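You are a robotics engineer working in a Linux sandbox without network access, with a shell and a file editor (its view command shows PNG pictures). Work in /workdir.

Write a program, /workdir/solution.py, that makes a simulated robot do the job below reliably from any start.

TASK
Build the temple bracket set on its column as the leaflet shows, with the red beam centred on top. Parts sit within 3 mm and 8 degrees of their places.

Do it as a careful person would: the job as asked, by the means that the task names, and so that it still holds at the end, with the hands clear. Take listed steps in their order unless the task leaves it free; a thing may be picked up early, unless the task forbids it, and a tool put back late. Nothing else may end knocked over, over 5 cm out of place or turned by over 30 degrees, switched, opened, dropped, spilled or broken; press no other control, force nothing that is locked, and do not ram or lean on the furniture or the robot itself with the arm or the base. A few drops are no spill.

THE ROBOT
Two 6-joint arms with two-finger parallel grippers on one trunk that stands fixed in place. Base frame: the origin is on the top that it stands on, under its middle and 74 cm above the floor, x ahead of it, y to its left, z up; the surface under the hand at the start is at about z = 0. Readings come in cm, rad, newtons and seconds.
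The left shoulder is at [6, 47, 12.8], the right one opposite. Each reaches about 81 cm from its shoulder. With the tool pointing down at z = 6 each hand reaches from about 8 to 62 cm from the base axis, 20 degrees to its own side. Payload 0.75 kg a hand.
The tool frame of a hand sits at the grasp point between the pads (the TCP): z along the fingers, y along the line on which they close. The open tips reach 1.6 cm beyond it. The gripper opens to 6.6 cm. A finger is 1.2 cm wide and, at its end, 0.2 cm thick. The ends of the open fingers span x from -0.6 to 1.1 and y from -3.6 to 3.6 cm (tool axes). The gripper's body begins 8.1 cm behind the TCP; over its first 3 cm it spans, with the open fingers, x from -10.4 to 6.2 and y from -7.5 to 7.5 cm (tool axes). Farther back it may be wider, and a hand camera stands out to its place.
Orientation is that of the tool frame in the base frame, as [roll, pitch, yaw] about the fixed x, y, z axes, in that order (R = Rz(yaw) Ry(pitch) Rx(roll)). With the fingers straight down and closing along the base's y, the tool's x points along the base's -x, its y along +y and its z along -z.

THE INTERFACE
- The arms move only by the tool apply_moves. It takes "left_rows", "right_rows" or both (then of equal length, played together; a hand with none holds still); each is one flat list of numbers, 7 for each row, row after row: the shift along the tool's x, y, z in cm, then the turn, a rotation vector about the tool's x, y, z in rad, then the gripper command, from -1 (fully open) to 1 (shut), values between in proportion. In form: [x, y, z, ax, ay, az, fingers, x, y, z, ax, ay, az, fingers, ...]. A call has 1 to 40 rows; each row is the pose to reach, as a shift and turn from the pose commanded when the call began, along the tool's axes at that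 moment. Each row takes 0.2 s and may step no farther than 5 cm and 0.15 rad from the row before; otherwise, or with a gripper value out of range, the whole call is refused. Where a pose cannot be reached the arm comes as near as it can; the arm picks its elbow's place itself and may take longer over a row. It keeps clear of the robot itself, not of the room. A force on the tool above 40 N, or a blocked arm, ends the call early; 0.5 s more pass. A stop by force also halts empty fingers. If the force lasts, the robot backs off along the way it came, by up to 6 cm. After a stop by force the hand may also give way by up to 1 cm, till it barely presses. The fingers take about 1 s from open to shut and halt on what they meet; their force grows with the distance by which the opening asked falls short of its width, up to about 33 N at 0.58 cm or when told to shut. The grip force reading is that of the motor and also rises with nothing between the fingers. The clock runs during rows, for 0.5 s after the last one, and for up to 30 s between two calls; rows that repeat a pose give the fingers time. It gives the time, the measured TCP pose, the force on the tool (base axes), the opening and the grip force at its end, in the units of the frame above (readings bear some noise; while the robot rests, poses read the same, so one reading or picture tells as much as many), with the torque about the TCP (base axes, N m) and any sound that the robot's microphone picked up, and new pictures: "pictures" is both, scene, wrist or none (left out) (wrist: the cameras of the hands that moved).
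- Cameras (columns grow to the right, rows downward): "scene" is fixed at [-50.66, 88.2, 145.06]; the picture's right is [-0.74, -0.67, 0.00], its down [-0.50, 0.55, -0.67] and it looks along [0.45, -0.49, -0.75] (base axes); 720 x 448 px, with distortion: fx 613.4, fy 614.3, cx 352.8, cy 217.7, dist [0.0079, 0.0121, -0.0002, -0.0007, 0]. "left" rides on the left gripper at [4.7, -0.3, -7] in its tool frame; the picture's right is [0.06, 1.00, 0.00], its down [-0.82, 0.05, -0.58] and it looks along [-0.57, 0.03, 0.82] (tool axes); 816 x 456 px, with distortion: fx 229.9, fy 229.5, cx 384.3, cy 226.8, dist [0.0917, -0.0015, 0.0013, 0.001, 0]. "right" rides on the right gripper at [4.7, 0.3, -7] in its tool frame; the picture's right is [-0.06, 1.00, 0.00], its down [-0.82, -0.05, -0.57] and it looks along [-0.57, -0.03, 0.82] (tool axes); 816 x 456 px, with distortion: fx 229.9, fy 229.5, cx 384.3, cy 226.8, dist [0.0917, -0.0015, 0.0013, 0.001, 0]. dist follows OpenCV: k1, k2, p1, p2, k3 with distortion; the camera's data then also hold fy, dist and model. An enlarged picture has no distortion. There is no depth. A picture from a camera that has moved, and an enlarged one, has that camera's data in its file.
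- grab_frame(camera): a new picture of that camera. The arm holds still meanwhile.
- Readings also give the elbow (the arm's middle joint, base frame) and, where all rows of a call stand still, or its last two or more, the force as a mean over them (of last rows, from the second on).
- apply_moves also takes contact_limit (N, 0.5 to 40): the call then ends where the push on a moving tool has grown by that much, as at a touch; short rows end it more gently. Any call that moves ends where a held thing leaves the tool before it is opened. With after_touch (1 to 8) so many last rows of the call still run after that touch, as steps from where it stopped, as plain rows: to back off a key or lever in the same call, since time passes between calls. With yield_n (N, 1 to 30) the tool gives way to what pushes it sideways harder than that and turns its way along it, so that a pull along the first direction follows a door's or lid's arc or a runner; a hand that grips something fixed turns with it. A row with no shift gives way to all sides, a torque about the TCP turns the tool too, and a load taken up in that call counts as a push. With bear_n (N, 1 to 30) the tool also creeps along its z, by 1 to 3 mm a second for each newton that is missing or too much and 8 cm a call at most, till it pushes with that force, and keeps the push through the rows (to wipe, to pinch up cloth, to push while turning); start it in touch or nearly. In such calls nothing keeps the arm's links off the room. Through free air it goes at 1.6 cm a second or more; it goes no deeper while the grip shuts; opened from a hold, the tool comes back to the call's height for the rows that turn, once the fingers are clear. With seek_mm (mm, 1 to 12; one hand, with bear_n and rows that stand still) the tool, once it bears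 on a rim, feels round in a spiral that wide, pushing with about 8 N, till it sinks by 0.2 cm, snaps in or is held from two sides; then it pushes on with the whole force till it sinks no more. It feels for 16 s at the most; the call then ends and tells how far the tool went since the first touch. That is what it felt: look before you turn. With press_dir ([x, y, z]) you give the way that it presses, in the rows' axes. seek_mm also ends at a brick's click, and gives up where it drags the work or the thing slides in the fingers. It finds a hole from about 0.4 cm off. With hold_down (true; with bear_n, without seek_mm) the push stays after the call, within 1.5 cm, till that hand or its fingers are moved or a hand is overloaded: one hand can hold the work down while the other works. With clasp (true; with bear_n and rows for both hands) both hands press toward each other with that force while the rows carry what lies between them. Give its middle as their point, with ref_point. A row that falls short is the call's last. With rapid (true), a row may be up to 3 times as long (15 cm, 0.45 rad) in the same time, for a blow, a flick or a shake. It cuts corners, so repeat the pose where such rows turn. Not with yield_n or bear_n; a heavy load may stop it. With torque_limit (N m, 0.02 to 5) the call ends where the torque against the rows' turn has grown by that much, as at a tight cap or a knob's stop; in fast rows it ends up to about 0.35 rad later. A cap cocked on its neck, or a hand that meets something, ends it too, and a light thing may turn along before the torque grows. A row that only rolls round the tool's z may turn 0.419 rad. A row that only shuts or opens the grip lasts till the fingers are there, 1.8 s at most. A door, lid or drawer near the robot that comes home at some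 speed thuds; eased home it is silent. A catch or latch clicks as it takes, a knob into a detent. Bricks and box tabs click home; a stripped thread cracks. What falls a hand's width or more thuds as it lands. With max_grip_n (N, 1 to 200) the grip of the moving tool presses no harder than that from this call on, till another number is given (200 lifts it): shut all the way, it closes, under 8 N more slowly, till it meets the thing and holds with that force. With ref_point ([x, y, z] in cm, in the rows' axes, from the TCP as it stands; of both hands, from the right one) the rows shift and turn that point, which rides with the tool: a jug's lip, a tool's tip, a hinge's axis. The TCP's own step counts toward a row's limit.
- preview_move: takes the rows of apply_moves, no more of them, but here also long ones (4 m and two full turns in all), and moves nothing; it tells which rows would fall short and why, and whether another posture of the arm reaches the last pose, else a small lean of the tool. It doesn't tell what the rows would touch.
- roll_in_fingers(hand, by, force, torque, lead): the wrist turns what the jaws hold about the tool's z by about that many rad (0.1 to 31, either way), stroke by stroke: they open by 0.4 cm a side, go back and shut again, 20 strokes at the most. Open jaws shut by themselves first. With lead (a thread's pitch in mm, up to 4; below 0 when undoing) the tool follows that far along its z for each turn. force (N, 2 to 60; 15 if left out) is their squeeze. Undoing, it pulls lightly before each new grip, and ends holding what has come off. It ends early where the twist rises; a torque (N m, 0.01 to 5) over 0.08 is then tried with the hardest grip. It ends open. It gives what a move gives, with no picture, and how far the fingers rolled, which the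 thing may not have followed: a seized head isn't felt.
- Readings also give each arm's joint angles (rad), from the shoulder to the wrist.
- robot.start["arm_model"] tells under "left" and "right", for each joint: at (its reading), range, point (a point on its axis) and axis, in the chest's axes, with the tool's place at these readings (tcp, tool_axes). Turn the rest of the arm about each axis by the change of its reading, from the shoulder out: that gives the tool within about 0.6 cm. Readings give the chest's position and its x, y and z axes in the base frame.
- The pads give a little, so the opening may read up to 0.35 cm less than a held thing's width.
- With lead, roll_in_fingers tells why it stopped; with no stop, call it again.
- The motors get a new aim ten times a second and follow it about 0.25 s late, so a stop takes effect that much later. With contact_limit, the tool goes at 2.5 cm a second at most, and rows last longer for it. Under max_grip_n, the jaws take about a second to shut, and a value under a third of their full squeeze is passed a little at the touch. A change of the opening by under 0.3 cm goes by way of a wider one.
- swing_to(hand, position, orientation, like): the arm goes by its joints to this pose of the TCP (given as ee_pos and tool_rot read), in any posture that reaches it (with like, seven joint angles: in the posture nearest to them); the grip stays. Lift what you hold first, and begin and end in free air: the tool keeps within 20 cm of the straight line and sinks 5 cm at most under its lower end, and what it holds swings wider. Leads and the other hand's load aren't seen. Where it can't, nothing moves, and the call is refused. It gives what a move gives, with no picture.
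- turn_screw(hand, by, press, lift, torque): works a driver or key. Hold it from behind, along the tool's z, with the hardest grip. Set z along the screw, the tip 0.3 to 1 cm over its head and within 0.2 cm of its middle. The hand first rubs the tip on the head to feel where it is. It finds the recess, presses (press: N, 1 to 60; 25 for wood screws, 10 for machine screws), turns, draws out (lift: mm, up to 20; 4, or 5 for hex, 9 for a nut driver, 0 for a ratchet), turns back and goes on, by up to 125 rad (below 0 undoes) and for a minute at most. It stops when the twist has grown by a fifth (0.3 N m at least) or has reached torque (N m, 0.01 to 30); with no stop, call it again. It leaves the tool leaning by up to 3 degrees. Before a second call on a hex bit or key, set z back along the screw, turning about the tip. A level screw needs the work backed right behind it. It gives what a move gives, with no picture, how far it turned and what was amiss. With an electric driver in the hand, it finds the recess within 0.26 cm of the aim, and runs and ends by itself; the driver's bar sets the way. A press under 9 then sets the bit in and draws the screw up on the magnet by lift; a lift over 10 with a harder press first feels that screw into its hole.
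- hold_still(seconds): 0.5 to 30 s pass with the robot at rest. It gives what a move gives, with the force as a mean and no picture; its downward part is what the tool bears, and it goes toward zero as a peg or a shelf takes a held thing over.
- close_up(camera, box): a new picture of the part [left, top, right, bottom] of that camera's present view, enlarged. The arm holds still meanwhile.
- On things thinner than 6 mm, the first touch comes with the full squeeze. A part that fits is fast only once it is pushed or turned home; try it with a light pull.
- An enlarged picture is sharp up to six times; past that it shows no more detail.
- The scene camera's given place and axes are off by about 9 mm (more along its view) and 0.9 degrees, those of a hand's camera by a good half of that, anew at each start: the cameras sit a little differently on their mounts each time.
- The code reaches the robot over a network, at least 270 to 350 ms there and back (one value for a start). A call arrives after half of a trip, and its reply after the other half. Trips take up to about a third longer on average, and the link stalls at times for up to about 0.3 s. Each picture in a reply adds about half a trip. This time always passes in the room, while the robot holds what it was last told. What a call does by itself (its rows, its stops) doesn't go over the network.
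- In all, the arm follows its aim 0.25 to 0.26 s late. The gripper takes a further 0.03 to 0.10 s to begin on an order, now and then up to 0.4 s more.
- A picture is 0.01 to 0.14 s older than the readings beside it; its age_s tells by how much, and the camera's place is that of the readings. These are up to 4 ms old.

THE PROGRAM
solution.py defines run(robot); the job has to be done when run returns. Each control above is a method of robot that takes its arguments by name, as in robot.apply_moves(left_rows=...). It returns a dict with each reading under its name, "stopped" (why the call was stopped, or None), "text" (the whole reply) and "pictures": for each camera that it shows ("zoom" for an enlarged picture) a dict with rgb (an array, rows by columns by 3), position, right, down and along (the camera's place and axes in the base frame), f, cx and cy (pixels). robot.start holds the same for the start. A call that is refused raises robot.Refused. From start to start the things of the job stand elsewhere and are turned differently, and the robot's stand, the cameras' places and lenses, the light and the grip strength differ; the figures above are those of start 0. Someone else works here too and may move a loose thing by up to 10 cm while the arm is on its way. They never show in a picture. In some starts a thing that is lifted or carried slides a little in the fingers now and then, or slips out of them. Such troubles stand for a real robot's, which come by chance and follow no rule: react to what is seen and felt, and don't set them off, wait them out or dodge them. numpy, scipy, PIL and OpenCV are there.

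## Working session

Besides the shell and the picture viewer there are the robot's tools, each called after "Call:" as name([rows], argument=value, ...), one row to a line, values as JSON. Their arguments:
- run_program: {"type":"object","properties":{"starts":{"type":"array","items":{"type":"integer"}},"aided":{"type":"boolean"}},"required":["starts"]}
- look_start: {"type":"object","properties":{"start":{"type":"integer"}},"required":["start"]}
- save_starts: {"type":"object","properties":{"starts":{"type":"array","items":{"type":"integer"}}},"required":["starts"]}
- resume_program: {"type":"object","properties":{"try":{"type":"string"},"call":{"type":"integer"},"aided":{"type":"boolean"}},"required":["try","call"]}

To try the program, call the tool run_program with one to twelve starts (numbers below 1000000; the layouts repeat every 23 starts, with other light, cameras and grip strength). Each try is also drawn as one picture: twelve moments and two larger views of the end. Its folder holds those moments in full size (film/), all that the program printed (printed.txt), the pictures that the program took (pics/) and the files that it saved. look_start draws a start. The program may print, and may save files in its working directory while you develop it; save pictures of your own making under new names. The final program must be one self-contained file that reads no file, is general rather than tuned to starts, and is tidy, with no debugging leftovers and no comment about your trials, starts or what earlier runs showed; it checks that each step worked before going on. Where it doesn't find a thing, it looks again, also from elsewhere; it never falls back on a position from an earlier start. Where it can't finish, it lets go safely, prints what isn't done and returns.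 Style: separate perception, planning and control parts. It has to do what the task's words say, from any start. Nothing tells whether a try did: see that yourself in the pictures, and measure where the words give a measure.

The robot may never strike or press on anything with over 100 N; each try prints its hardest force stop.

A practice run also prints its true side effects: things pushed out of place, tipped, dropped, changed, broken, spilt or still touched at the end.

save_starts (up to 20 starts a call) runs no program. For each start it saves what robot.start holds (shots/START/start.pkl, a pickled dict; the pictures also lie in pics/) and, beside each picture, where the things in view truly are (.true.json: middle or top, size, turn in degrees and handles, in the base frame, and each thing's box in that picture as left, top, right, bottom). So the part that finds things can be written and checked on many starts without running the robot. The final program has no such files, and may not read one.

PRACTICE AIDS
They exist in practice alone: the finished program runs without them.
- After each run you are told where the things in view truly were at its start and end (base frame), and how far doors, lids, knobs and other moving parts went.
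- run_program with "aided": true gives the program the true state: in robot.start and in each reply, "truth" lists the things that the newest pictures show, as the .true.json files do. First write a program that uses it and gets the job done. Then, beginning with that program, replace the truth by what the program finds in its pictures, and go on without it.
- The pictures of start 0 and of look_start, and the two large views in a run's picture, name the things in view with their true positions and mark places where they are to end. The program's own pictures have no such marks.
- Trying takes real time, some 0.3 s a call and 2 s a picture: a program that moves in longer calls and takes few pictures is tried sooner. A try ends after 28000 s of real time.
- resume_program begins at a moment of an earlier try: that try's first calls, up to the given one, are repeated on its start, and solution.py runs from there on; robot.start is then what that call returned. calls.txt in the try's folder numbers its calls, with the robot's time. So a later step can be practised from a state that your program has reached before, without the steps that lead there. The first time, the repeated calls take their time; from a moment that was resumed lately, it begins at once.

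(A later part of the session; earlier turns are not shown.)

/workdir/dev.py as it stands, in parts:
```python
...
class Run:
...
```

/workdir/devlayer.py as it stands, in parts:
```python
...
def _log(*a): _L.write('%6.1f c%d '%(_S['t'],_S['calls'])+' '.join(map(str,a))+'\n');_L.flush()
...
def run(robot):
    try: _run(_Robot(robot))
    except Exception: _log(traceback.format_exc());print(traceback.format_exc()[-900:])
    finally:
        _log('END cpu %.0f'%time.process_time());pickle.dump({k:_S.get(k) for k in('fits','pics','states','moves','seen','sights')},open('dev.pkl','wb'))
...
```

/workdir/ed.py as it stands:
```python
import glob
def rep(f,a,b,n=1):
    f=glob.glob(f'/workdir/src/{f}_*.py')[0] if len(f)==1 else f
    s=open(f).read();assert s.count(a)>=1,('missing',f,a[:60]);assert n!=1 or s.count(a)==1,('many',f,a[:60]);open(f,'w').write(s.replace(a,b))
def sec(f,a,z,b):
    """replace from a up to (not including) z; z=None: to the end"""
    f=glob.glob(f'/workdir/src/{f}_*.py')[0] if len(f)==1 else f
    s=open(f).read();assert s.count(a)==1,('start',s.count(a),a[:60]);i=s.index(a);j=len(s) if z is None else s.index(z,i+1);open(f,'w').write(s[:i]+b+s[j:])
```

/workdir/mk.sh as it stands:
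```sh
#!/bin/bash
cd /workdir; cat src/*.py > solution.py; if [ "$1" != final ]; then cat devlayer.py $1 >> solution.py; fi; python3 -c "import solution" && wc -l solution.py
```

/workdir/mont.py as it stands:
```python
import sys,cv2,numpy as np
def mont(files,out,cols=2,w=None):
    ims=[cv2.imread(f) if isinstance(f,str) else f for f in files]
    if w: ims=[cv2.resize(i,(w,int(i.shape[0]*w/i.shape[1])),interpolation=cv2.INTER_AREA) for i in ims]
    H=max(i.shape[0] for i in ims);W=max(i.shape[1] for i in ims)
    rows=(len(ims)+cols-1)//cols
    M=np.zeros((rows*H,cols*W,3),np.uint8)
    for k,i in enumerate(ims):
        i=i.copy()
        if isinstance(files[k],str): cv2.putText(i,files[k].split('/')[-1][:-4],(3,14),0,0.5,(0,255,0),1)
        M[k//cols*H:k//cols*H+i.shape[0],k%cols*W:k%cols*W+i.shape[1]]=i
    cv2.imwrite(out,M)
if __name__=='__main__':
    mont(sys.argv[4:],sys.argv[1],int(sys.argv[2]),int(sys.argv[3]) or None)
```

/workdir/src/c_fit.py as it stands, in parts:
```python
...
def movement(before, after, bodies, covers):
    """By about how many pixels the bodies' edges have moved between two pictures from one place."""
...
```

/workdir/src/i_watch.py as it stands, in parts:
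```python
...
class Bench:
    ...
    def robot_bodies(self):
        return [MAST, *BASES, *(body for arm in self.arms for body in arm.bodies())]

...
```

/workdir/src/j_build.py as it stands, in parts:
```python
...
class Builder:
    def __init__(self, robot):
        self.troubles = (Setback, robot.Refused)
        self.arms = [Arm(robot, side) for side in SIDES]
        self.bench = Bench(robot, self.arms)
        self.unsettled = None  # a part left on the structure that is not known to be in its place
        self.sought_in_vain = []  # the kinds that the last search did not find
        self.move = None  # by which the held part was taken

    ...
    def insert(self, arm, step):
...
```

Call:
run_program(starts=[212,223,224,225,226,227,228,229,230,231,232,233])

```text
start 212: the program ran to its end; ended at 78 s after 39 calls; force stops 0; side effects: bracket cap is still touched; picture: runs/041_start212/film.png
truly, at the start (base frame, cm): stone-footed column middle [35.3, -10.7, 4.5], turned -102.0 degrees; large bearing block middle [21.5, -16.5, 1.8], turned 21.0 degrees; short reddish arm middle [13.5, 19.8, 1.6], turned 145.0 degrees; short black arm middle [26.1, 7.9, 1.6], turned 50.0 degrees; long reddish arm middle [34.7, 22.5, 1.6], turned -90.0 degrees; long black arm middle [42.1, 17.0, 1.6], turned -107.0 degrees; small bearing block middle [13.5, -12.1, 1.2], turned 29.0 degrees; small bearing block middle [20.3, -8.7, 1.2], turned -89.0 degrees; small bearing block middle [38.2, -22.0, 1.2], turned -90.0 degrees; small bearing block middle [30.4, -40.8, 1.2], turned 15.0 degrees; small bearing block middle [38.3, -37.9, 1.2], turned 123.0 degrees; small bearing block middle [24.8, -43.2, 1.2], turned 58.0 degrees; small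 bearing block middle [49.8, -36.4, 1.2], turned -162.0 degrees; eave beam middle [47.3, -11.9, 1.2], turned 98.0 degrees; arch panel middle [39.8, 53.6, 6.5], turned 0.0 degrees; lattice panel middle [39.8, 49.2, 6.5], turned 0.0 degrees
truly, at the end (base frame, cm): stone-footed column middle [35.3, -10.7, 4.5], turned -102.0 degrees; large bearing block middle [35.3, -10.6, 11.2], turned 168.0 degrees; short reddish arm middle [13.5, 19.8, 1.6], turned 145.0 degrees; short black arm middle [26.1, 7.9, 1.6], turned 50.0 degrees; long reddish arm middle [34.7, 22.5, 1.6], turned -90.0 degrees; long black arm middle [42.1, 17.0, 1.6], turned -107.0 degrees; small bearing block middle [13.5, -12.1, 1.2], turned 29.0 degrees; small bearing block middle [20.3, -8.7, 1.2], turned -89.0 degrees; small bearing block middle [38.2, -22.0, 1.2], turned -90.0 degrees; small bearing block middle [30.4, -40.8, 1.2], turned 15.0 degrees; small bearing block middle [38.3, -37.9, 1.2], turned 123.0 degrees; small bearing block middle [24.8, -43.2, 1.2], turned 58.0 degrees; small bearing block middle [49.8, -36.4, 1.2], turned -162.0 degrees; eave beam middle [47.3, -11.9, 1.2], turned 98.0 degrees; plain panel middle [39.8, 44.8, 6.5], turned 0.0 degrees; lattice panel middle [39.8, 49.2, 6.5], turned 0.0 degrees
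get_past(self.step.entry)
    ~~~~~~~~~~~~~^^^^^^^^^^^^^^^^^
  File "solution.py", line 2108, in get_past
    self.line_up(level, probe)
    ~~~~~~~~~~~~^^^^^^^^^^^^^^
  File "solution.py", line 2535, in g
    r=f(*a,**k)
  File "solution.py", line 2083, in line_up
    self.brushes += self.bench.tipped_since(before, self.part)
                    ~~~~~~~~~~~~~~~~~~~~~~~^^^^^^^^^^^^^^^^^^^
  File "solution.py", line 1942, in tipped_since
    return movement(side_view, self.side_view, self.built[2:], self.robot_bodies() + [held]) > 0.95
           ~~~~~~~~^^^^^^^^^^^^^^^^^^^^^^^^^^^^^^^^^^^^^^^^^^^^^^^^^^^^^^^^^^^^^^^^^^^^^^^^^
  File "solution.py", line 654, in movement
    outline = Outline(before, bodies, 4, covers)
  File "solution.py", line 457, in __init__
    points, runs = map(np.concatenate, zip(*found))
    ^^^^^^^^^^^^
ValueError: not enough values to unpack (expected 2, got 0)

start 223: the program ran to its end; ended at 68 s after 38 calls; force stops 0; side effects: bracket cap is still touched; picture: runs/041_start223/film.png
truly, at the start (base frame, cm): stone-footed column middle [32.9, -10.7, 4.5], turned -84.0 degrees; large bearing block middle [21.6, -15.8, 1.8], turned -66.0 degrees; short reddish arm middle [31.4, 14.8, 1.6], turned 6.0 degrees; short black arm middle [14.7, -7.6, 1.6], turned -178.0 degrees; long reddish arm middle [43.5, 9.6, 1.6], turned -88.0 degrees; long black arm middle [7.9, 16.5, 1.6], turned 59.0 degrees; small bearing block middle [38.1, -22.1, 1.2], turned -116.0 degrees; small bearing block middle [26.1, -41.5, 1.2], turned -42.0 degrees; small bearing block middle [40.7, -28.4, 1.2], turned 23.0 degrees; small bearing block middle [17.7, -34.5, 1.2], turned 73.0 degrees; small bearing block middle [22.5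, -51.2, 1.2], turned -67.0 degrees; small bearing block middle [36.5, -45.9, 1.2], turned -94.0 degrees; small bearing block middle [45.6, -18.5, 1.2], turned 93.0 degrees; eave beam middle [35.0, -34.9, 1.2], turned -2.0 degrees; plain panel middle [34.8, 44.7, 6.5], turned 0.0 degrees; lattice panel middle [34.8, 49.2, 6.5], turned 0.0 degrees
truly, at the end (base frame, cm): stone-footed column middle [32.9, -10.7, 4.5], turned -84.0 degrees; large bearing block middle [32.9, -10.7, 11.1], turned 6.0 degrees; short reddish arm middle [31.4, 14.8, 1.6], turned 6.0 degrees; short black arm middle [14.7, -7.6, 1.6], turned -178.0 degrees; long reddish arm middle [43.5, 9.6, 1.6], turned -88.0 degrees; long black arm middle [7.9, 16.5, 1.6], turned 59.0 degrees; small bearing block middle [38.1, -22.1, 1.2], turned -116.0 degrees; small bearing block middle [26.1, -41.5, 1.2], turned -42.0 degrees; small bearing block middle [40.7, -28.4, 1.2], turned 23.0 degrees; small bearing block middle [17.7, -34.5, 1.2], turned 73.0 degrees; small bearing block middle [22.5, -51.2, 1.2], turned -67.0 degrees; small bearing block middle [36.5, -45.9, 1.2], turned -94.0 degrees; small bearing block middle [45.6, -18.5, 1.2], turned 93.0 degrees; eave beam middle [35.0, -34.9, 1.2], turned -2.0 degrees; plain panel middle [34.8, 44.7, 6.5], turned 0.0 degrees; lattice panel middle [34.8, 49.2, 6.5], turned 0.0 degrees
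get_past(self.step.entry)
    ~~~~~~~~~~~~~^^^^^^^^^^^^^^^^^
  File "solution.py", line 2108, in get_past
    self.line_up(level, probe)
    ~~~~~~~~~~~~^^^^^^^^^^^^^^
  File "solution.py", line 2535, in g
    r=f(*a,**k)
  File "solution.py", line 2083, in line_up
    self.brushes += self.bench.tipped_since(before, self.part)
                    ~~~~~~~~~~~~~~~~~~~~~~~^^^^^^^^^^^^^^^^^^^
  File "solution.py", line 1942, in tipped_since
    return movement(side_view, self.side_view, self.built[2:], self.robot_bodies() + [held]) > 0.95
           ~~~~~~~~^^^^^^^^^^^^^^^^^^^^^^^^^^^^^^^^^^^^^^^^^^^^^^^^^^^^^^^^^^^^^^^^^^^^^^^^^
  File "solution.py", line 654, in movement
    outline = Outline(before, bodies, 4, covers)
  File "solution.py", line 457, in __init__
    points, runs = map(np.concatenate, zip(*found))
    ^^^^^^^^^^^^
ValueError: not enough values to unpack (expected 2, got 0)

start 224: the program ran to its end; ended at 79 s after 40 calls; force stops 0; side effects: bracket cap is still touched; picture: runs/041_start224/film.png
truly, at the start (base frame, cm): stone-footed column middle [31.9, -6.3, 4.5], turned -33.0 degrees; large bearing block middle [54.4, 19.2, 1.8], turned 65.0 degrees; short reddish arm middle [19.6, 17.0, 1.6], turned -125.0 degrees; short black arm middle [27.4, 19.2, 1.6], turned -86.0 degrees; long reddish arm middle [20.1, -5.9, 1.6], turned 90.0 degrees; long black arm middle [37.7, 16.0, 1.6], turned 81.0 degrees; small bearing block middle [9.2, 2.7, 1.2], turned -46.0 degrees; small bearing block middle [17.1, -20.7, 1.2], turned -127.0 degrees; small bearing block middle [24.2, -20.0, 1.2], turned -111.0 degrees; small bearing block middle [11.5, -32.8, 1.2], turned -9.0 degrees; small bearing block middle [12.1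, -7.6, 1.2], turned 23.0 degrees; small bearing block middle [23.0, -35.0, 1.2], turned -73.0 degrees; small bearing block middle [48.8, -42.0, 1.2], turned -75.0 degrees; eave beam middle [41.3, -32.9, 1.2], turned 84.0 degrees; leaflet middle [56.7, -12.6, 13.3], turned -89.0 degrees; leaf halo middle [34.8, 40.2, 6.6], turned 0.0 degrees
truly, at the end (base frame, cm): stone-footed column middle [31.9, -6.3, 4.5], turned -33.0 degrees; large bearing block middle [31.9, -6.2, 10.7], turned 147.0 degrees; short reddish arm middle [19.6, 17.0, 1.6], turned -125.0 degrees; short black arm middle [27.4, 19.2, 1.6], turned -86.0 degrees; long reddish arm middle [20.1, -5.9, 1.6], turned 90.0 degrees; long black arm middle [37.7, 16.0, 1.6], turned 81.0 degrees; small bearing block middle [9.2, 2.7, 1.2], turned -46.0 degrees; small bearing block middle [17.1, -20.7, 1.2], turned -127.0 degrees; small bearing block middle [24.2, -20.0, 1.2], turned -111.0 degrees; small bearing block middle [11.5, -32.8, 1.2], turned -9.0 degrees; small bearing block middle [12.1, -7.6, 1.2], turned 23.0 degrees; small bearing block middle [23.0, -35.0, 1.2], turned -73.0 degrees; small bearing block middle [48.8, -42.0, 1.2], turned -75.0 degrees; eave beam middle [41.3, -32.9, 1.2], turned 84.0 degrees; leaflet middle [56.7, -12.6, 13.3], turned -89.0 degrees
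get_past(self.step.entry)
    ~~~~~~~~~~~~~^^^^^^^^^^^^^^^^^
  File "solution.py", line 2108, in get_past
    self.line_up(level, probe)
    ~~~~~~~~~~~~^^^^^^^^^^^^^^
  File "solution.py", line 2535, in g
    r=f(*a,**k)
  File "solution.py", line 2083, in line_up
    self.brushes += self.bench.tipped_since(before, self.part)
                    ~~~~~~~~~~~~~~~~~~~~~~~^^^^^^^^^^^^^^^^^^^
  File "solution.py", line 1942, in tipped_since
    return movement(side_view, self.side_view, self.built[2:], self.robot_bodies() + [held]) > 0.95
           ~~~~~~~~^^^^^^^^^^^^^^^^^^^^^^^^^^^^^^^^^^^^^^^^^^^^^^^^^^^^^^^^^^^^^^^^^^^^^^^^^
  File "solution.py", line 654, in movement
    outline = Outline(before, bodies, 4, covers)
  File "solution.py", line 457, in __init__
    points, runs = map(np.concatenate, zip(*found))
    ^^^^^^^^^^^^
ValueError: not enough values to unpack (expected 2, got 0)

start 225: the program ran to its end; ended at 87 s after 42 calls; force stops 0; side effects: bracket cap is still touched; picture: runs/041_start225/film.png
truly, at the start (base frame, cm): stone-footed column middle [41.4, -18.6, 4.5], turned -93.0 degrees; large bearing block middle [32.2, -2.1, 1.8], turned 174.0 degrees; short reddish arm middle [12.2, 7.4, 1.6], turned -173.0 degrees; short black arm middle [30.8, 16.2, 1.6], turned 90.0 degrees; long reddish arm middle [41.8, 21.5, 1.6], turned 90.0 degrees; long black arm middle [49.3, 12.9, 1.6], turned -93.0 degrees; small bearing block middle [17.1, -13.5, 1.2], turned -173.0 degrees; small bearing block middle [31.2, -29.0, 1.2], turned 56.0 degrees; small bearing block middle [22.0, 1.5, 1.2], turned -3.0 degrees; small bearing block middle [21.3, -29.5, 1.2], turned 126.0 degrees; small bearing block middle [45.2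, -1.0, 1.2], turned -38.0 degrees; small bearing block middle [22.3, -42.3, 1.2], turned 54.0 degrees; small bearing block middle [38.0, -37.0, 1.2], turned 60.0 degrees; eave beam middle [46.8, -43.9, 1.2], turned -80.0 degrees; lattice panel middle [39.8, 49.2, 6.5], turned 0.0 degrees; plain panel middle [39.8, 44.7, 6.5], turned 0.0 degrees
truly, at the end (base frame, cm): stone-footed column middle [41.4, -18.6, 4.5], turned -93.0 degrees; large bearing block middle [41.4, -18.6, 11.1], turned -92.0 degrees; short reddish arm middle [12.2, 7.4, 1.6], turned -173.0 degrees; short black arm middle [30.8, 16.2, 1.6], turned 90.0 degrees; long reddish arm middle [41.8, 21.5, 1.6], turned 90.0 degrees; long black arm middle [49.3, 12.9, 1.6], turned -93.0 degrees; small bearing block middle [17.1, -13.5, 1.2], turned -173.0 degrees; small bearing block middle [31.2, -29.0, 1.2], turned 56.0 degrees; small bearing block middle [22.0, 1.5, 1.2], turned -3.0 degrees; small bearing block middle [21.3, -29.5, 1.2], turned 126.0 degrees; small bearing block middle [45.2, -1.0, 1.2], turned -38.0 degrees; small bearing block middle [22.3, -42.3, 1.2], turned 54.0 degrees; small bearing block middle [38.0, -37.0, 1.2], turned 60.0 degrees; eave beam middle [46.8, -43.9, 1.2], turned -80.0 degrees; plain panel middle [39.8, 44.7, 6.5], turned 0.0 degrees; lattice panel middle [39.8, 49.2, 6.5], turned 0.0 degrees
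get_past(self.step.entry)
    ~~~~~~~~~~~~~^^^^^^^^^^^^^^^^^
  File "solution.py", line 2108, in get_past
    self.line_up(level, probe)
    ~~~~~~~~~~~~^^^^^^^^^^^^^^
  File "solution.py", line 2535, in g
    r=f(*a,**k)
  File "solution.py", line 2083, in line_up
    self.brushes += self.bench.tipped_since(before, self.part)
                    ~~~~~~~~~~~~~~~~~~~~~~~^^^^^^^^^^^^^^^^^^^
  File "solution.py", line 1942, in tipped_since
    return movement(side_view, self.side_view, self.built[2:], self.robot_bodies() + [held]) > 0.95
           ~~~~~~~~^^^^^^^^^^^^^^^^^^^^^^^^^^^^^^^^^^^^^^^^^^^^^^^^^^^^^^^^^^^^^^^^^^^^^^^^^
  File "solution.py", line 654, in movement
    outline = Outline(before, bodies, 4, covers)
  File "solution.py", line 457, in __init__
    points, runs = map(np.concatenate, zip(*found))
    ^^^^^^^^^^^^
ValueError: not enough values to unpack (expected 2, got 0)

start 226: the program ran to its end; ended at 145 s after 77 calls; force stops 0; side effects: bracket cap is still touched; picture: runs/041_start226/film.png
truly, at the start (base frame, cm): stone-footed column middle [37.7, -17.2, 4.5], turned 81.0 degrees; large bearing block middle [21.4, 30.7, 1.8], turned -2.0 degrees; short reddish arm middle [28.5, 0.1, 1.6], turned -94.0 degrees; short black arm middle [15.6, 6.0, 1.6], turned -110.0 degrees; long reddish arm middle [42.4, 24.1, 1.6], turned -81.0 degrees; long black arm middle [49.5, 11.2, 1.6], turned 83.0 degrees; small bearing block middle [29.6, -34.0, 1.2], turned -70.0 degrees; small bearing block middle [43.9, -3.4, 1.2], turned -177.0 degrees; small bearing block middle [18.2, -15.0, 1.2], turned -102.0 degrees; small bearing block middle [21.1, -53.4, 1.2], turned 132.0 degrees; small bearing block middle [24.3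, -11.1, 1.2], turned 13.0 degrees; small bearing block middle [26.7, -18.4, 1.2], turned 42.0 degrees; small bearing block middle [43.4, -30.3, 1.2], turned -72.0 degrees; eave beam middle [49.2, -27.0, 1.2], turned 83.0 degrees; leaflet middle [64.1, -11.2, 13.3], turned -91.0 degrees; censer lid middle [28.3, 39.0, 1.5], turned -90.0 degrees
truly, at the end (base frame, cm): stone-footed column middle [37.7, -17.2, 4.5], turned 81.0 degrees; large bearing block middle [37.8, -17.2, 11.3], turned 81.0 degrees; short reddish arm middle [28.5, 0.1, 1.6], turned -94.0 degrees; short black arm middle [15.6, 6.0, 1.6], turned -110.0 degrees; long reddish arm middle [42.4, 24.1, 1.6], turned -81.0 degrees; long black arm middle [49.5, 11.2, 1.6], turned 83.0 degrees; small bearing block middle [29.6, -34.0, 1.2], turned -70.0 degrees; small bearing block middle [43.9, -3.4, 1.2], turned -177.0 degrees; small bearing block middle [18.2, -15.0, 1.2], turned -102.0 degrees; small bearing block middle [21.1, -53.4, 1.2], turned 132.0 degrees; small bearing block middle [24.3, -11.1, 1.2], turned 13.0 degrees; small bearing block middle [26.7, -18.4, 1.2], turned 42.0 degrees; small bearing block middle [43.4, -30.3, 1.2], turned -72.0 degrees; eave beam middle [49.2, -27.0, 1.2], turned 83.0 degrees; plain panel middle [39.8, 44.8, 6.5], turned 0.0 degrees; lattice panel middle [39.8, 49.2, 6.5], turned 0.0 degrees
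Setback: the large block is not where it was
get_past(self.step.entry)
    ~~~~~~~~~~~~~^^^^^^^^^^^^^^^^^
  File "solution.py", line 2108, in get_past
    self.line_up(level, probe)
    ~~~~~~~~~~~~^^^^^^^^^^^^^^
  File "solution.py", line 2535, in g
    r=f(*a,**k)
  File "solution.py", line 2083, in line_up
    self.brushes += self.bench.tipped_since(before, self.part)
                    ~~~~~~~~~~~~~~~~~~~~~~~^^^^^^^^^^^^^^^^^^^
  File "solution.py", line 1942, in tipped_since
    return movement(side_view, self.side_view, self.built[2:], self.robot_bodies() + [held]) > 0.95
           ~~~~~~~~^^^^^^^^^^^^^^^^^^^^^^^^^^^^^^^^^^^^^^^^^^^^^^^^^^^^^^^^^^^^^^^^^^^^^^^^^
  File "solution.py", line 654, in movement
    outline = Outline(before, bodies, 4, covers)
  File "solution.py", line 457, in __init__
    points, runs = map(np.concatenate, zip(*found))
    ^^^^^^^^^^^^
ValueError: not enough values to unpack (expected 2, got 0)

start 227: the program ran to its end; ended at 123 s after 55 calls; force stops 0; side effects: bracket cap is still touched; picture: runs/041_start227/film.png
truly, at the start (base frame, cm): stone-footed column middle [31.7, -11.8, 4.5], turned -20.0 degrees; large bearing block middle [33.0, 5.4, 1.8], turned 55.0 degrees; short reddish arm middle [21.2, 19.0, 1.6], turned -117.0 degrees; short black arm middle [44.6, 2.0, 1.6], turned -93.0 degrees; long reddish arm middle [51.4, -5.7, 1.6], turned 92.0 degrees; long black arm middle [44.8, 28.3, 1.6], turned 170.0 degrees; small bearing block middle [27.0, -37.5, 1.2], turned -85.0 degrees; small bearing block middle [48.6, -23.3, 1.2], turned -38.0 degrees; small bearing block middle [46.2, -13.7, 1.2], turned 38.0 degrees; small bearing block middle [18.1, -18.3, 1.2], turned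 53.0 degrees; small bearing block middle [24.4, -50.9, 1.2], turned -159.0 degrees; small bearing block middle [33.3, -35.6, 1.2], turned 17.0 degrees; small bearing block middle [39.3, -30.9, 1.2], turned -98.0 degrees; eave beam middle [49.1, -41.4, 1.2], turned 97.0 degrees; lattice panel middle [39.8, 49.2, 6.5], turned 0.0 degrees; plain panel middle [39.8, 44.7, 6.5], turned 0.0 degrees
truly, at the end (base frame, cm): stone-footed column middle [31.7, -11.8, 4.5], turned -20.0 degrees; large bearing block middle [31.6, -11.8, 11.3], turned 160.0 degrees; short reddish arm middle [21.2, 19.0, 1.6], turned -117.0 degrees; short black arm middle [44.6, 2.0, 1.6], turned -93.0 degrees; long reddish arm middle [51.4, -5.7, 1.6], turned 92.0 degrees; long black arm middle [44.8, 28.3, 1.6], turned 170.0 degrees; small bearing block middle [27.0, -37.5, 1.2], turned -85.0 degrees; small bearing block middle [48.6, -23.3, 1.2], turned -38.0 degrees; small bearing block middle [46.2, -13.7, 1.2], turned 38.0 degrees; small bearing block middle [18.1, -18.3, 1.2], turned 53.0 degrees; small bearing block middle [24.4, -50.9, 1.2], turned -159.0 degrees; small bearing block middle [33.3, -35.6, 1.2], turned 17.0 degrees; small bearing block middle [39.3, -30.9, 1.2], turned -98.0 degrees; eave beam middle [49.1, -41.4, 1.2], turned 97.0 degrees; plain panel middle [39.8, 44.7, 6.5], turned 0.0 degrees; leaf halo middle [39.8, 40.2, 6.6], turned 0.0 degrees
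get_past(self.step.entry)
    ~~~~~~~~~~~~~^^^^^^^^^^^^^^^^^
  File "solution.py", line 2108, in get_past
    self.line_up(level, probe)
    ~~~~~~~~~~~~^^^^^^^^^^^^^^
  File "solution.py", line 2535, in g
    r=f(*a,**k)
  File "solution.py", line 2083, in line_up
    self.brushes += self.bench.tipped_since(before, self.part)
                    ~~~~~~~~~~~~~~~~~~~~~~~^^^^^^^^^^^^^^^^^^^
  File "solution.py", line 1942, in tipped_since
    return movement(side_view, self.side_view, self.built[2:], self.robot_bodies() + [held]) > 0.95
           ~~~~~~~~^^^^^^^^^^^^^^^^^^^^^^^^^^^^^^^^^^^^^^^^^^^^^^^^^^^^^^^^^^^^^^^^^^^^^^^^^
  File "solution.py", line 654, in movement
    outline = Outline(before, bodies, 4, covers)
  File "solution.py", line 457, in __init__
    points, runs = map(np.concatenate, zip(*found))
    ^^^^^^^^^^^^
ValueError: not enough values to unpack (expected 2, got 0)

start 228: the program ran to its end; ended at 121 s after 55 calls; force stops 0; side effects: bracket cap is still touched; picture: runs/041_start228/film.png
truly, at the start (base frame, cm): stone-footed column middle [40.9, -9.6, 4.5], turned 79.0 degrees; large bearing block middle [15.9, -11.4, 1.8], turned -99.0 degrees; short reddish arm middle [12.1, 22.9, 1.6], turned 12.0 degrees; short black arm middle [33.2, 13.1, 1.6], turned 83.0 degrees; long reddish arm middle [39.5, 18.9, 1.6], turned -88.0 degrees; long black arm middle [56.0, 24.3, 1.6], turned 52.0 degrees; small bearing block middle [36.0, -40.1, 1.2], turned 29.0 degrees; small bearing block middle [51.1, -21.5, 1.2], turned 121.0 degrees; small bearing block middle [28.2, -6.9, 1.2], turned -125.0 degrees; small bearing block middle [34.1, -24.6, 1.2], turned -47.0 degrees; small bearing block middle [50.9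, -43.4, 1.2], turned -58.0 degrees; small bearing block middle [51.1, -33.2, 1.2], turned -94.0 degrees; small bearing block middle [20.5, -32.7, 1.2], turned 70.0 degrees; eave beam middle [30.8, -51.5, 1.2], turned 18.0 degrees; lattice panel middle [39.8, 49.2, 6.5], turned 0.0 degrees; arch panel middle [39.8, 53.6, 6.5], turned 0.0 degrees
truly, at the end (base frame, cm): stone-footed column middle [40.9, -9.6, 4.5], turned 79.0 degrees; large bearing block middle [41.0, -9.5, 11.0], turned 79.0 degrees; short reddish arm middle [12.1, 22.9, 1.6], turned 12.0 degrees; short black arm middle [33.2, 13.1, 1.6], turned 83.0 degrees; long reddish arm middle [39.5, 18.9, 1.6], turned -88.0 degrees; long black arm middle [56.0, 24.3, 1.6], turned 52.0 degrees; small bearing block middle [36.0, -40.1, 1.2], turned 29.0 degrees; small bearing block middle [28.2, -6.9, 1.2], turned -125.0 degrees; small bearing block middle [34.1, -24.6, 1.2], turned -47.0 degrees; small bearing block middle [50.9, -43.4, 1.2], turned -58.0 degrees; small bearing block middle [51.1, -33.2, 1.2], turned -94.0 degrees; small bearing block middle [20.5, -32.7, 1.2], turned 70.0 degrees; eave beam middle [30.8, -51.5, 1.2], turned 18.0 degrees; plain panel middle [39.8, 44.8, 6.5], turned 0.0 degrees; lattice panel middle [39.8, 49.2, 6.5], turned 0.0 degrees; leaf halo middle [39.8, 40.2, 6.6], turned 0.0 degrees
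get_past(self.step.entry)
    ~~~~~~~~~~~~~^^^^^^^^^^^^^^^^^
  File "solution.py", line 2108, in get_past
    self.line_up(level, probe)
    ~~~~~~~~~~~~^^^^^^^^^^^^^^
  File "solution.py", line 2535, in g
    r=f(*a,**k)
  File "solution.py", line 2083, in line_up
    self.brushes += self.bench.tipped_since(before, self.part)
                    ~~~~~~~~~~~~~~~~~~~~~~~^^^^^^^^^^^^^^^^^^^
  File "solution.py", line 1942, in tipped_since
    return movement(side_view, self.side_view, self.built[2:], self.robot_bodies() + [held]) > 0.95
           ~~~~~~~~^^^^^^^^^^^^^^^^^^^^^^^^^^^^^^^^^^^^^^^^^^^^^^^^^^^^^^^^^^^^^^^^^^^^^^^^^
  File "solution.py", line 654, in movement
    outline = Outline(before, bodies, 4, covers)
  File "solution.py", line 457, in __init__
    points, runs = map(np.concatenate, zip(*found))
    ^^^^^^^^^^^^
ValueError: not enough values to unpack (expected 2, got 0)

start 229: the program ran to its end; ended at 71 s after 39 calls; force stops 0; side effects: bracket cap is still touched; picture: runs/041_start229/film.png
truly, at the start (base frame, cm): stone-footed column middle [44.8, -10.1, 4.5], turned -82.0 degrees; large bearing block middle [30.3, -7.2, 1.8], turned 84.0 degrees; short reddish arm middle [11.4, 2.0, 1.6], turned -49.0 degrees; short black arm middle [14.2, 21.4, 1.6], turned 31.0 degrees; long reddish arm middle [36.0, 12.2, 1.6], turned -64.0 degrees; long black arm middle [61.6, 15.2, 1.6], turned 20.0 degrees; small bearing block middle [29.9, -35.1, 1.2], turned -61.0 degrees; small bearing block middle [22.5, -42.9, 1.2], turned 6.0 degrees; small bearing block middle [32.3, -15.2, 1.2], turned -102.0 degrees; small bearing block middle [21.2, -14.6, 1.2], turned 118.0 degrees; small bearing block middle [39.3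, -58.1, 1.2], turned -65.0 degrees; small bearing block middle [37.8, -51.3, 1.2], turned -174.0 degrees; small bearing block middle [52.4, -37.6, 1.2], turned -131.0 degrees; eave beam middle [43.8, -34.5, 1.2], turned -79.0 degrees; arch panel middle [39.8, 48.6, 6.5], turned 0.0 degrees; lattice panel middle [39.8, 44.2, 6.5], turned 0.0 degrees
truly, at the end (base frame, cm): stone-footed column middle [44.8, -10.1, 4.5], turned -82.0 degrees; large bearing block middle [44.8, -10.2, 11.1], turned 98.0 degrees; short reddish arm middle [11.4, 2.0, 1.6], turned -49.0 degrees; short black arm middle [14.2, 21.4, 1.6], turned 31.0 degrees; long reddish arm middle [36.0, 12.2, 1.6], turned -64.0 degrees; long black arm middle [61.6, 15.2, 1.6], turned 20.0 degrees; small bearing block middle [29.9, -35.1, 1.2], turned -61.0 degrees; small bearing block middle [22.5, -42.9, 1.2], turned 6.0 degrees; small bearing block middle [32.3, -15.2, 1.2], turned -102.0 degrees; small bearing block middle [21.2, -14.6, 1.2], turned 118.0 degrees; small bearing block middle [39.3, -58.1, 1.2], turned -65.0 degrees; small bearing block middle [37.8, -51.3, 1.2], turned -174.0 degrees; small bearing block middle [52.4, -37.6, 1.2], turned -131.0 degrees; eave beam middle [43.8, -34.5, 1.2], turned -79.0 degrees; leaflet middle [63.4, -12.3, 13.3], turned -91.0 degrees; arch panel middle [39.8, 48.6, 6.5], turned 0.0 degrees
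get_past(self.step.entry)
    ~~~~~~~~~~~~~^^^^^^^^^^^^^^^^^
  File "solution.py", line 2108, in get_past
    self.line_up(level, probe)
    ~~~~~~~~~~~~^^^^^^^^^^^^^^
  File "solution.py", line 2535, in g
    r=f(*a,**k)
  File "solution.py", line 2083, in line_up
    self.brushes += self.bench.tipped_since(before, self.part)
                    ~~~~~~~~~~~~~~~~~~~~~~~^^^^^^^^^^^^^^^^^^^
  File "solution.py", line 1942, in tipped_since
    return movement(side_view, self.side_view, self.built[2:], self.robot_bodies() + [held]) > 0.95
           ~~~~~~~~^^^^^^^^^^^^^^^^^^^^^^^^^^^^^^^^^^^^^^^^^^^^^^^^^^^^^^^^^^^^^^^^^^^^^^^^^
  File "solution.py", line 654, in movement
    outline = Outline(before, bodies, 4, covers)
  File "solution.py", line 457, in __init__
    points, runs = map(np.concatenate, zip(*found))
    ^^^^^^^^^^^^
ValueError: not enough values to unpack (expected 2, got 0)

start 230: the program ran to its end; ended at 90 s after 46 calls; force stops 0; side effects: bracket cap is still touched; picture: runs/041_start230/film.png
truly, at the start (base frame, cm): stone-footed column middle [30.9, -8.9, 4.5], turned -11.0 degrees; large bearing block middle [41.6, 7.4, 1.8], turned -155.0 degrees; short reddish arm middle [41.6, 19.6, 1.6], turned -95.0 degrees; short black arm middle [16.6, 24.0, 1.6], turned 62.0 degrees; long reddish arm middle [47.0, 24.4, 1.6], turned 96.0 degrees; long black arm middle [33.5, 23.7, 1.6], turned -102.0 degrees; small bearing block middle [49.1, -1.9, 1.2], turned -76.0 degrees; small bearing block middle [23.5, -40.2, 1.2], turned 33.0 degrees; small bearing block middle [37.0, -31.5, 1.2], turned -53.0 degrees; small bearing block middle [13.6, -21.9, 1.2], turned -175.0 degrees; small bearing block middle [15.2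, -16.3, 1.2], turned -87.0 degrees; small bearing block middle [42.9, -25.4, 1.2], turned -112.0 degrees; eave beam middle [49.8, -46.2, 1.2], turned 2.0 degrees; leaflet middle [63.7, -13.5, 13.3], turned -89.0 degrees; censer lid middle [28.3, 39.0, 1.5], turned -90.0 degrees; leaf halo middle [39.8, 40.2, 6.6], turned 0.0 degrees
truly, at the end (base frame, cm): stone-footed column middle [30.9, -8.9, 4.5], turned -11.0 degrees; large bearing block middle [31.0, -8.8, 11.0], turned 79.0 degrees; short reddish arm middle [41.6, 19.6, 1.6], turned -95.0 degrees; short black arm middle [16.6, 24.0, 1.6], turned 62.0 degrees; long reddish arm middle [47.0, 24.4, 1.6], turned 96.0 degrees; long black arm middle [33.5, 23.7, 1.6], turned -102.0 degrees; small bearing block middle [49.1, -1.9, 1.2], turned -76.0 degrees; small bearing block middle [44.4, -40.7, 1.2], turned -117.0 degrees; small bearing block middle [23.5, -40.2, 1.2], turned 33.0 degrees; small bearing block middle [37.0, -31.5, 1.2], turned -53.0 degrees; small bearing block middle [13.6, -21.9, 1.2], turned -175.0 degrees; small bearing block middle [15.2, -16.3, 1.2], turned -87.0 degrees; small bearing block middle [42.9, -25.4, 1.2], turned -112.0 degrees; eave beam middle [49.8, -46.2, 1.2], turned 2.0 degrees; leaflet middle [63.7, -13.5, 13.3], turned -89.0 degrees
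get_past(self.step.entry)
    ~~~~~~~~~~~~~^^^^^^^^^^^^^^^^^
  File "solution.py", line 2108, in get_past
    self.line_up(level, probe)
    ~~~~~~~~~~~~^^^^^^^^^^^^^^
  File "solution.py", line 2535, in g
    r=f(*a,**k)
  File "solution.py", line 2083, in line_up
    self.brushes += self.bench.tipped_since(before, self.part)
                    ~~~~~~~~~~~~~~~~~~~~~~~^^^^^^^^^^^^^^^^^^^
  File "solution.py", line 1942, in tipped_since
    return movement(side_view, self.side_view, self.built[2:], self.robot_bodies() + [held]) > 0.95
           ~~~~~~~~^^^^^^^^^^^^^^^^^^^^^^^^^^^^^^^^^^^^^^^^^^^^^^^^^^^^^^^^^^^^^^^^^^^^^^^^^
  File "solution.py", line 654, in movement
    outline = Outline(before, bodies, 4, covers)
  File "solution.py", line 457, in __init__
    points, runs = map(np.concatenate, zip(*found))
    ^^^^^^^^^^^^
ValueError: not enough values to unpack (expected 2, got 0)

start 231: the program ran to its end; ended at 66 s after 39 calls; force stops 0; side effects: bracket cap is still touched; picture: runs/041_start231/film.png
truly, at the start (base frame, cm): stone-footed column middle [34.7, -11.5, 4.5], turned -91.0 degrees; large bearing block middle [22.4, 10.1, 1.8], turned -72.0 degrees; short reddish arm middle [16.1, -11.3, 1.6], turned 65.0 degrees; short black arm middle [30.3, 16.8, 1.6], turned 0.0 degrees; long reddish arm middle [41.5, 10.9, 1.6], turned -89.0 degrees; long black arm middle [46.2, 9.3, 1.6], turned -90.0 degrees; small bearing block middle [47.1, -17.0, 1.2], turned -89.0 degrees; small bearing block middle [52.1, -40.0, 1.2], turned -17.0 degrees; small bearing block middle [37.1, -23.1, 1.2], turned 145.0 degrees; small bearing block middle [22.0, -32.5, 1.2], turned 146.0 degrees; small bearing block middle [20.9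, -40.4, 1.2], turned 111.0 degrees; small bearing block middle [28.0, -41.6, 1.2], turned -53.0 degrees; small bearing block middle [26.2, -55.2, 1.2], turned 118.0 degrees; eave beam middle [41.5, -43.4, 1.2], turned 105.0 degrees; arch panel middle [39.8, 48.6, 6.5], turned 0.0 degrees; lattice panel middle [39.8, 44.2, 6.5], turned 0.0 degrees
truly, at the end (base frame, cm): stone-footed column middle [34.7, -11.5, 4.5], turned -91.0 degrees; large bearing block middle [34.7, -11.4, 11.2], turned -2.0 degrees; short reddish arm middle [16.1, -11.3, 1.6], turned 65.0 degrees; short black arm middle [30.3, 16.8, 1.6], turned 0.0 degrees; long reddish arm middle [41.5, 10.9, 1.6], turned -89.0 degrees; long black arm middle [46.2, 9.3, 1.6], turned -90.0 degrees; small bearing block middle [47.1, -17.0, 1.2], turned -89.0 degrees; small bearing block middle [52.1, -40.0, 1.2], turned -17.0 degrees; small bearing block middle [37.1, -23.1, 1.2], turned 145.0 degrees; small bearing block middle [22.0, -32.5, 1.2], turned 146.0 degrees; small bearing block middle [20.9, -40.4, 1.2], turned 111.0 degrees; small bearing block middle [28.0, -41.6, 1.2], turned -53.0 degrees; small bearing block middle [26.2, -55.2, 1.2], turned 118.0 degrees; eave beam middle [41.5, -43.4, 1.2], turned 105.0 degrees; arch panel middle [39.8, 48.6, 6.5], turned 0.0 degrees; lattice panel middle [39.8, 44.2, 6.5], turned 0.0 degrees
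get_past(self.step.entry)
    ~~~~~~~~~~~~~^^^^^^^^^^^^^^^^^
  File "solution.py", line 2108, in get_past
    self.line_up(level, probe)
    ~~~~~~~~~~~~^^^^^^^^^^^^^^
  File "solution.py", line 2535, in g
    r=f(*a,**k)
  File "solution.py", line 2083, in line_up
    self.brushes += self.bench.tipped_since(before, self.part)
                    ~~~~~~~~~~~~~~~~~~~~~~~^^^^^^^^^^^^^^^^^^^
  File "solution.py", line 1942, in tipped_since
    return movement(side_view, self.side_view, self.built[2:], self.robot_bodies() + [held]) > 0.95
           ~~~~~~~~^^^^^^^^^^^^^^^^^^^^^^^^^^^^^^^^^^^^^^^^^^^^^^^^^^^^^^^^^^^^^^^^^^^^^^^^^
  File "solution.py", line 654, in movement
    outline = Outline(before, bodies, 4, covers)
  File "solution.py", line 457, in __init__
    points, runs = map(np.concatenate, zip(*found))
    ^^^^^^^^^^^^
ValueError: not enough values to unpack (expected 2, got 0)

start 232: the program ran to its end; ended at 80 s after 39 calls; force stops 0; side effects: bracket cap is still touched; picture: runs/041_start232/film.png
truly, at the start (base frame, cm): stone-footed column middle [38.2, -31.9, 4.5], turned 92.0 degrees; large bearing block middle [25.0, -21.3, 1.8], turned -164.0 degrees; short reddish arm middle [14.0, -10.3, 1.6], turned -110.0 degrees; short black arm middle [31.1, 7.8, 1.6], turned -139.0 degrees; long reddish arm middle [51.1, 6.3, 1.6], turned 67.0 degrees; long black arm middle [49.0, -26.9, 1.6], turned 75.0 degrees; small bearing block middle [38.1, -20.0, 1.2], turned 23.0 degrees; small bearing block middle [46.2, -49.7, 1.2], turned -174.0 degrees; small bearing block middle [44.4, -61.0, 1.2], turned -113.0 degrees; small bearing block middle [16.6, -33.1, 1.2], turned 167.0 degrees; small bearing block middle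 [40.1, -50.9, 1.2], turned 154.0 degrees; small bearing block middle [30.9, -73.2, 1.2], turned 83.0 degrees; small bearing block middle [25.6, -34.4, 1.2], turned 160.0 degrees; eave beam middle [27.1, -59.6, 1.2], turned 18.0 degrees; lattice panel middle [39.8, 38.0, 6.5], turned 0.0 degrees; arch panel middle [39.8, 33.6, 6.5], turned 0.0 degrees
truly, at the end (base frame, cm): stone-footed column middle [38.2, -31.9, 4.5], turned 92.0 degrees; large bearing block middle [38.3, -31.8, 11.2], turned -88.0 degrees; short reddish arm middle [14.0, -10.3, 1.6], turned -110.0 degrees; short black arm middle [31.1, 7.8, 1.6], turned -139.0 degrees; long reddish arm middle [51.1, 6.3, 1.6], turned 67.0 degrees; long black arm middle [49.0, -26.9, 1.6], turned 75.0 degrees; small bearing block middle [38.1, -20.0, 1.2], turned 23.0 degrees; small bearing block middle [46.2, -49.7, 1.2], turned -174.0 degrees; small bearing block middle [44.4, -61.0, 1.2], turned -113.0 degrees; small bearing block middle [16.6, -33.1, 1.2], turned 167.0 degrees; small bearing block middle [40.1, -50.9, 1.2], turned 154.0 degrees; small bearing block middle [30.9, -73.2, 1.2], turned 83.0 degrees; small bearing block middle [25.6, -34.4, 1.2], turned 160.0 degrees; eave beam middle [27.1, -59.6, 1.2], turned 18.0 degrees; lattice panel middle [39.8, 38.0, 6.5], turned 0.0 degrees; arch panel middle [39.8, 33.6, 6.5], turned 0.0 degrees
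get_past(self.step.entry)
    ~~~~~~~~~~~~~^^^^^^^^^^^^^^^^^
  File "solution.py", line 2108, in get_past
    self.line_up(level, probe)
    ~~~~~~~~~~~~^^^^^^^^^^^^^^
  File "solution.py", line 2535, in g
    r=f(*a,**k)
  File "solution.py", line 2083, in line_up
    self.brushes += self.bench.tipped_since(before, self.part)
                    ~~~~~~~~~~~~~~~~~~~~~~~^^^^^^^^^^^^^^^^^^^
  File "solution.py", line 1942, in tipped_since
    return movement(side_view, self.side_view, self.built[2:], self.robot_bodies() + [held]) > 0.95
           ~~~~~~~~^^^^^^^^^^^^^^^^^^^^^^^^^^^^^^^^^^^^^^^^^^^^^^^^^^^^^^^^^^^^^^^^^^^^^^^^^
  File "solution.py", line 654, in movement
    outline = Outline(before, bodies, 4, covers)
  File "solution.py", line 457, in __init__
    points, runs = map(np.concatenate, zip(*found))
    ^^^^^^^^^^^^
ValueError: not enough values to unpack (expected 2, got 0)

start 233: the program ran to its end; ended at 108 s after 51 calls; force stops 0; side effects: bracket cap is still touched; picture: runs/041_start233/film.png
truly, at the start (base frame, cm): stone-footed column middle [37.1, -4.9, 4.5], turned -86.0 degrees; large bearing block middle [23.6, -7.8, 1.8], turned -108.0 degrees; short reddish arm middle [15.9, 20.3, 1.6], turned -40.0 degrees; short black arm middle [17.0, 0.7, 1.6], turned -164.0 degrees; long reddish arm middle [37.1, 24.1, 1.6], turned 103.0 degrees; long black arm middle [48.1, -2.2, 1.6], turned -99.0 degrees; small bearing block middle [34.1, -29.3, 1.2], turned -25.0 degrees; small bearing block middle [41.6, -15.9, 1.2], turned -8.0 degrees; small bearing block middle [34.2, -23.6, 1.2], turned 174.0 degrees; small bearing block middle [21.3, -45.5, 1.2], turned -70.0 degrees; small bearing block middle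 [21.5, -20.5, 1.2], turned 118.0 degrees; small bearing block middle [31.3, -15.9, 1.2], turned -93.0 degrees; small bearing block middle [42.4, -47.9, 1.2], turned -99.0 degrees; eave beam middle [48.5, -32.7, 1.2], turned -92.0 degrees; lattice panel middle [39.8, 49.2, 6.5], turned 0.0 degrees; plain panel middle [39.8, 44.7, 6.5], turned 0.0 degrees
truly, at the end (base frame, cm): stone-footed column middle [37.1, -4.9, 4.5], turned -86.0 degrees; large bearing block middle [37.0, -4.9, 11.1], turned 94.0 degrees; short reddish arm middle [15.9, 20.3, 1.6], turned -40.0 degrees; short black arm middle [17.0, 0.7, 1.6], turned -164.0 degrees; long reddish arm middle [37.1, 24.1, 1.6], turned 103.0 degrees; long black arm middle [48.1, -2.2, 1.6], turned -99.0 degrees; small bearing block middle [34.1, -29.3, 1.2], turned -25.0 degrees; small bearing block middle [41.6, -15.9, 1.2], turned -8.0 degrees; small bearing block middle [34.2, -23.6, 1.2], turned 174.0 degrees; small bearing block middle [21.3, -45.5, 1.2], turned -70.0 degrees; small bearing block middle [21.5, -20.5, 1.2], turned 118.0 degrees; small bearing block middle [31.3, -15.9, 1.2], turned -93.0 degrees; small bearing block middle [42.4, -47.9, 1.2], turned -99.0 degrees; eave beam middle [48.5, -32.7, 1.2], turned -92.0 degrees; plain panel middle [39.8, 44.7, 6.5], turned 0.0 degrees; lattice panel middle [39.8, 49.2, 6.5], turned 0.0 degrees
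get_past(self.step.entry)
    ~~~~~~~~~~~~~^^^^^^^^^^^^^^^^^
  File "solution.py", line 2108, in get_past
    self.line_up(level, probe)
    ~~~~~~~~~~~~^^^^^^^^^^^^^^
  File "solution.py", line 2535, in g
    r=f(*a,**k)
  File "solution.py", line 2083, in line_up
    self.brushes += self.bench.tipped_since(before, self.part)
                    ~~~~~~~~~~~~~~~~~~~~~~~^^^^^^^^^^^^^^^^^^^
  File "solution.py", line 1942, in tipped_since
    return movement(side_view, self.side_view, self.built[2:], self.robot_bodies() + [held]) > 0.95
           ~~~~~~~~^^^^^^^^^^^^^^^^^^^^^^^^^^^^^^^^^^^^^^^^^^^^^^^^^^^^^^^^^^^^^^^^^^^^^^^^^
  File "solution.py", line 654, in movement
    outline = Outline(before, bodies, 4, covers)
  File "solution.py", line 457, in __init__
    points, runs = map(np.concatenate, zip(*found))
    ^^^^^^^^^^^^
ValueError: not enough values to unpack (expected 2, got 0)
```

```bash
cd /workdir && export OMP_NUM_THREADS=1 OPENBLAS_NUM_THREADS=1; cat > /tmp/e.py <<'E'
import sys;sys.path.insert(0,'/workdir')
from ed import *
rep('i','''        return movement(side_view, self.side_view, self.built[2:], self.robot_bodies() + [held]) > 0.95''','''        return movement(side_view, self.side_view, self.built[2:] or self.built, self.robot_bodies() + [held]) > 0.95''')
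rep('j','''        self.troubles = (Setback, robot.Refused)''','''        self.troubles = (Setback, robot.Refused, ValueError)  # the last from a fit or plan with nothing to go by''')
E
python3 /tmp/e.py; cat >> devlayer.py <<'E'
_att=Builder.attempt
def _attempt(s,action,*a):
    def g():
        try: action(*a)
        except ValueError: _log('SETBACK BUG',traceback.format_exc());raise
    return _att(s,g)
Builder.attempt=_attempt
E
sed -i 's/format_exc()\[-900:\]/format_exc()[-200:]/' devlayer.py; ./mk.sh; python3 t_mock.py 0 2>&1 | tail -5; for d in runs/041*; do echo $d $(grep -cE 'fit[0-9]+ p [0-9]+ x ' $d/log.txt) $(grep SETB $d/log.txt); done; grep -B4 -A3 'not where' runs/041_start226/log.txt | cut -c8-150
```

```text
2588 solution.py
0 built 14 calls 323 8s
runs/041_start212 2
runs/041_start223 2
runs/041_start224 2
runs/041_start225 2
runs/041_start226 3 66.6 c25 SETBACK the large block is not where it was
runs/041_start227 4
runs/041_start228 2
runs/041_start229 2
runs/041_start230 2
runs/041_start231 2
runs/041_start232 2
runs/041_start233 2
c23  fit6 p 12 lb 84:0.98 sra 54:0.87 0.0s
c23 TAKE left lb [21.7 30.5  0. ] tilt 0 cost 3.7 lean -20 roll 0 at [0.  0.  1.6] spot [20.5 -2.5]
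c25  find8 p 13 lb 0.97 (17.4 31.4 -7 t0)
c25  fit7 p 13 lb 89:0.96 0.0s
c25 SETBACK the large block is not where it was
c26 TAKE left lb [17.4 31.3  0. ] tilt 0 cost 3.8 lean -10 roll 0 at [0.  0.  1.6] spot [10.5 -7.5]
c28  find9 p 14 lb 0.99 (15.4 31.6 80 t0)
c28  fit8 p 14 lb 95:0.98 0.0s
```

```bash
cd /workdir && head -40 runs/041_start226/log.txt | cut -c8-230; python3 -c "
from dev import *
R=Run('041_start226')
for s in R.D['seen'][:8]: print(s['c'],s['side'],s['err'][:3],np.degrees(s['err'][3:]))"
```

```text
c2  fit0 p 0 x 46:0.63 x 45:1.00 1.4s
c4  fit1 p 1 x 41:1.00 x 41:1.00 1.2s
c6  fit2 p 2 x 44:1.00 x 44:1.00 1.3s
c8  find0 p 4 sb 0.97 (21.4 -52.4 132 t0)
c9  find1 p 5 rb 1.00 (49.7 -26.2 83 t0); sb 0.98 (27.0 -17.6 42 t0); sb 0.95 (29.9 -33.3 110 t0); c 0.94 (38.1 -16.5 81 t0); sb 0.93 (21.4 -52.4 133 t0); sb 0.93 (43.8 -29.4 110 t0); sb 0.88 (18.5 -14.2 77 t0); sb 0.85 (24
c10  find2 p 6 sb 1.00 (30.0 -33.4 110 t0); rb 0.99 (49.7 -26.2 83 t0); sb 0.98 (27.1 -17.6 42 t0); sb 0.97 (43.8 -29.5 109 t0); lba 0.95 (50.1 12.0 83 t0); sba 0.94 (15.8 6.7 70 t0); sb 0.92 (24.6 -10.3 14 t0); c 0.92 (38.
c11  find3 p 7 sba 0.93 (15.8 6.8 70 t0); lba 0.92 (50.1 12.0 83 t0); sra 0.92 (28.9 0.9 86 t0); sb 0.89 (44.4 -2.6 2 t0); sra 0.73 (43.5 21.3 99 t0)
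c11 LOOK [ 38.1 -16.5   4.5] ['lra', 'lb']
c13  find4 p 8 rb 1.00 (49.6 -28.6 82 t0); sb 1.00 (43.6 -31.8 107 t0); sb 0.94 (44.1 -5.0 2 t0); c 0.91 (38.0 -18.4 80 t0); sb 0.90 (24.5 -12.1 13 t0); sb 0.87 (26.7 -19.3 41 t0); sra 0.85 (29.0 -1.2 85 t0)
c13  fit3 p 8 rb 113:0.99 sb 40:1.00 sb 33:0.93 c 190:0.91 sb 36:1.00 sb 34:0.67 sra 74:0.89 0.1s
c14 room [[55.3, -12.7], [74.8, -1.2], [45.0, -59.3]] 3
c14 LOOK [42.9 23.8  2.6] ['lra', 'lb']
c17  find5 p 10 lra 0.95 (43.0 24.3 96 t0)
c17  fit4 p 10 lra 120:0.95 0.0s
c17 LOOK [ 44.5 -31.8   3.8] ['lb']
c20  find6 p 11 sb 0.94 (43.2 -30.5 108 t0); c 0.94 (37.5 -17.5 82 t0); rb 0.91 (49.1 -27.2 83 t0)
c20  fit5 p 11 sb 42:1.00 c 167:0.93 rb 90:1.00 0.0s
c20 LOOK [20.  24.   2.5] ['lb']
c23  find7 p 12 lb 0.99 (22.3 30.4 -5 t0); sra 0.64 (27.8 -0.4 83 t0)
c23  fit6 p 12 lb 84:0.98 sra 54:0.87 0.0s
c23 TAKE left lb [21.7 30.5  0. ] tilt 0 cost 3.7 lean -20 roll 0 at [0.  0.  1.6] spot [20.5 -2.5]
c25  find8 p 13 lb 0.97 (17.4 31.4 -7 t0)
c25  fit7 p 13 lb 89:0.96 0.0s
c25 SETBACK the large block is not where it was
c26 TAKE left lb [17.4 31.3  0. ] tilt 0 cost 3.8 lean -10 roll 0 at [0.  0.  1.6] spot [10.5 -7.5]
c28  find9 p 14 lb 0.99 (15.4 31.6 80 t0)
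c28  fit8 p 14 lb 95:0.98 0.0s
c31  fit9 p 15 lb 60:1.00 0.0s
c31    sight True tool [-0.73 -0.24 -2.96|1.6 -1.0 -0.9] err [1.96 -0.15 -0.10|-1.0 1.2 6.0]
c37  fit10 p 16 lb 81:0.97 0.0s
c37    sight True tool [-0.05 -0.02 -0.14|-0.2 0.3 -0.4] err [2.02 -0.19 -0.06|-0.9 1.0 6.3]
c42   opening 5.6
c42 SETDOWN left
c44  fit11 p 17 lb 190:0.88 0.0s
c49 TAKE right lb [10.6 -7.5  0. ] tilt 0 cost 0.2 lean -20 roll 0 at [0.  0.  1.6] spot None
c52  find10 p 18 lb 0.99 (9.6 -7.8 -16 t0); sba 0.78 (16.0 5.4 72 t0)
c52  fit12 p 18 lb 99:1.00 sba 77:0.90 0.0s
c55  fit13 p 19 lb 146:0.96 0.0s
c55    sight True tool [-0.88 -0.33 -2.97|0.5 0.5 -0.1] err [0.87 -0.04 -0.07|2.0 0.6 0.7]
c60  fit14 p 20 lb 172:0.87 0.2s
13 right [ 0.03  1.22 -0.27] [ 2.08 -0.55  1.05]
13 right [ 0.    0.   -0.27] [ 2.08 -0.55  1.05]
20 right [ 0.33 -0.13 -0.05] [ 1.84 -1.09  0.8 ]
23 left [-0.28 -0.04  0.09] [-0.55  0.69  2.88]
28 left [ 1.85 -0.22  0.05] [-0.87  1.22  5.65]
31 left [ 1.96 -0.15 -0.1 ] [-0.98  1.22  5.96]
37 left [ 2.02 -0.19 -0.06] [-0.9   0.97  6.27]
52 right [ 0.82  0.07 -0.07] [2.21 0.73 0.82]
```

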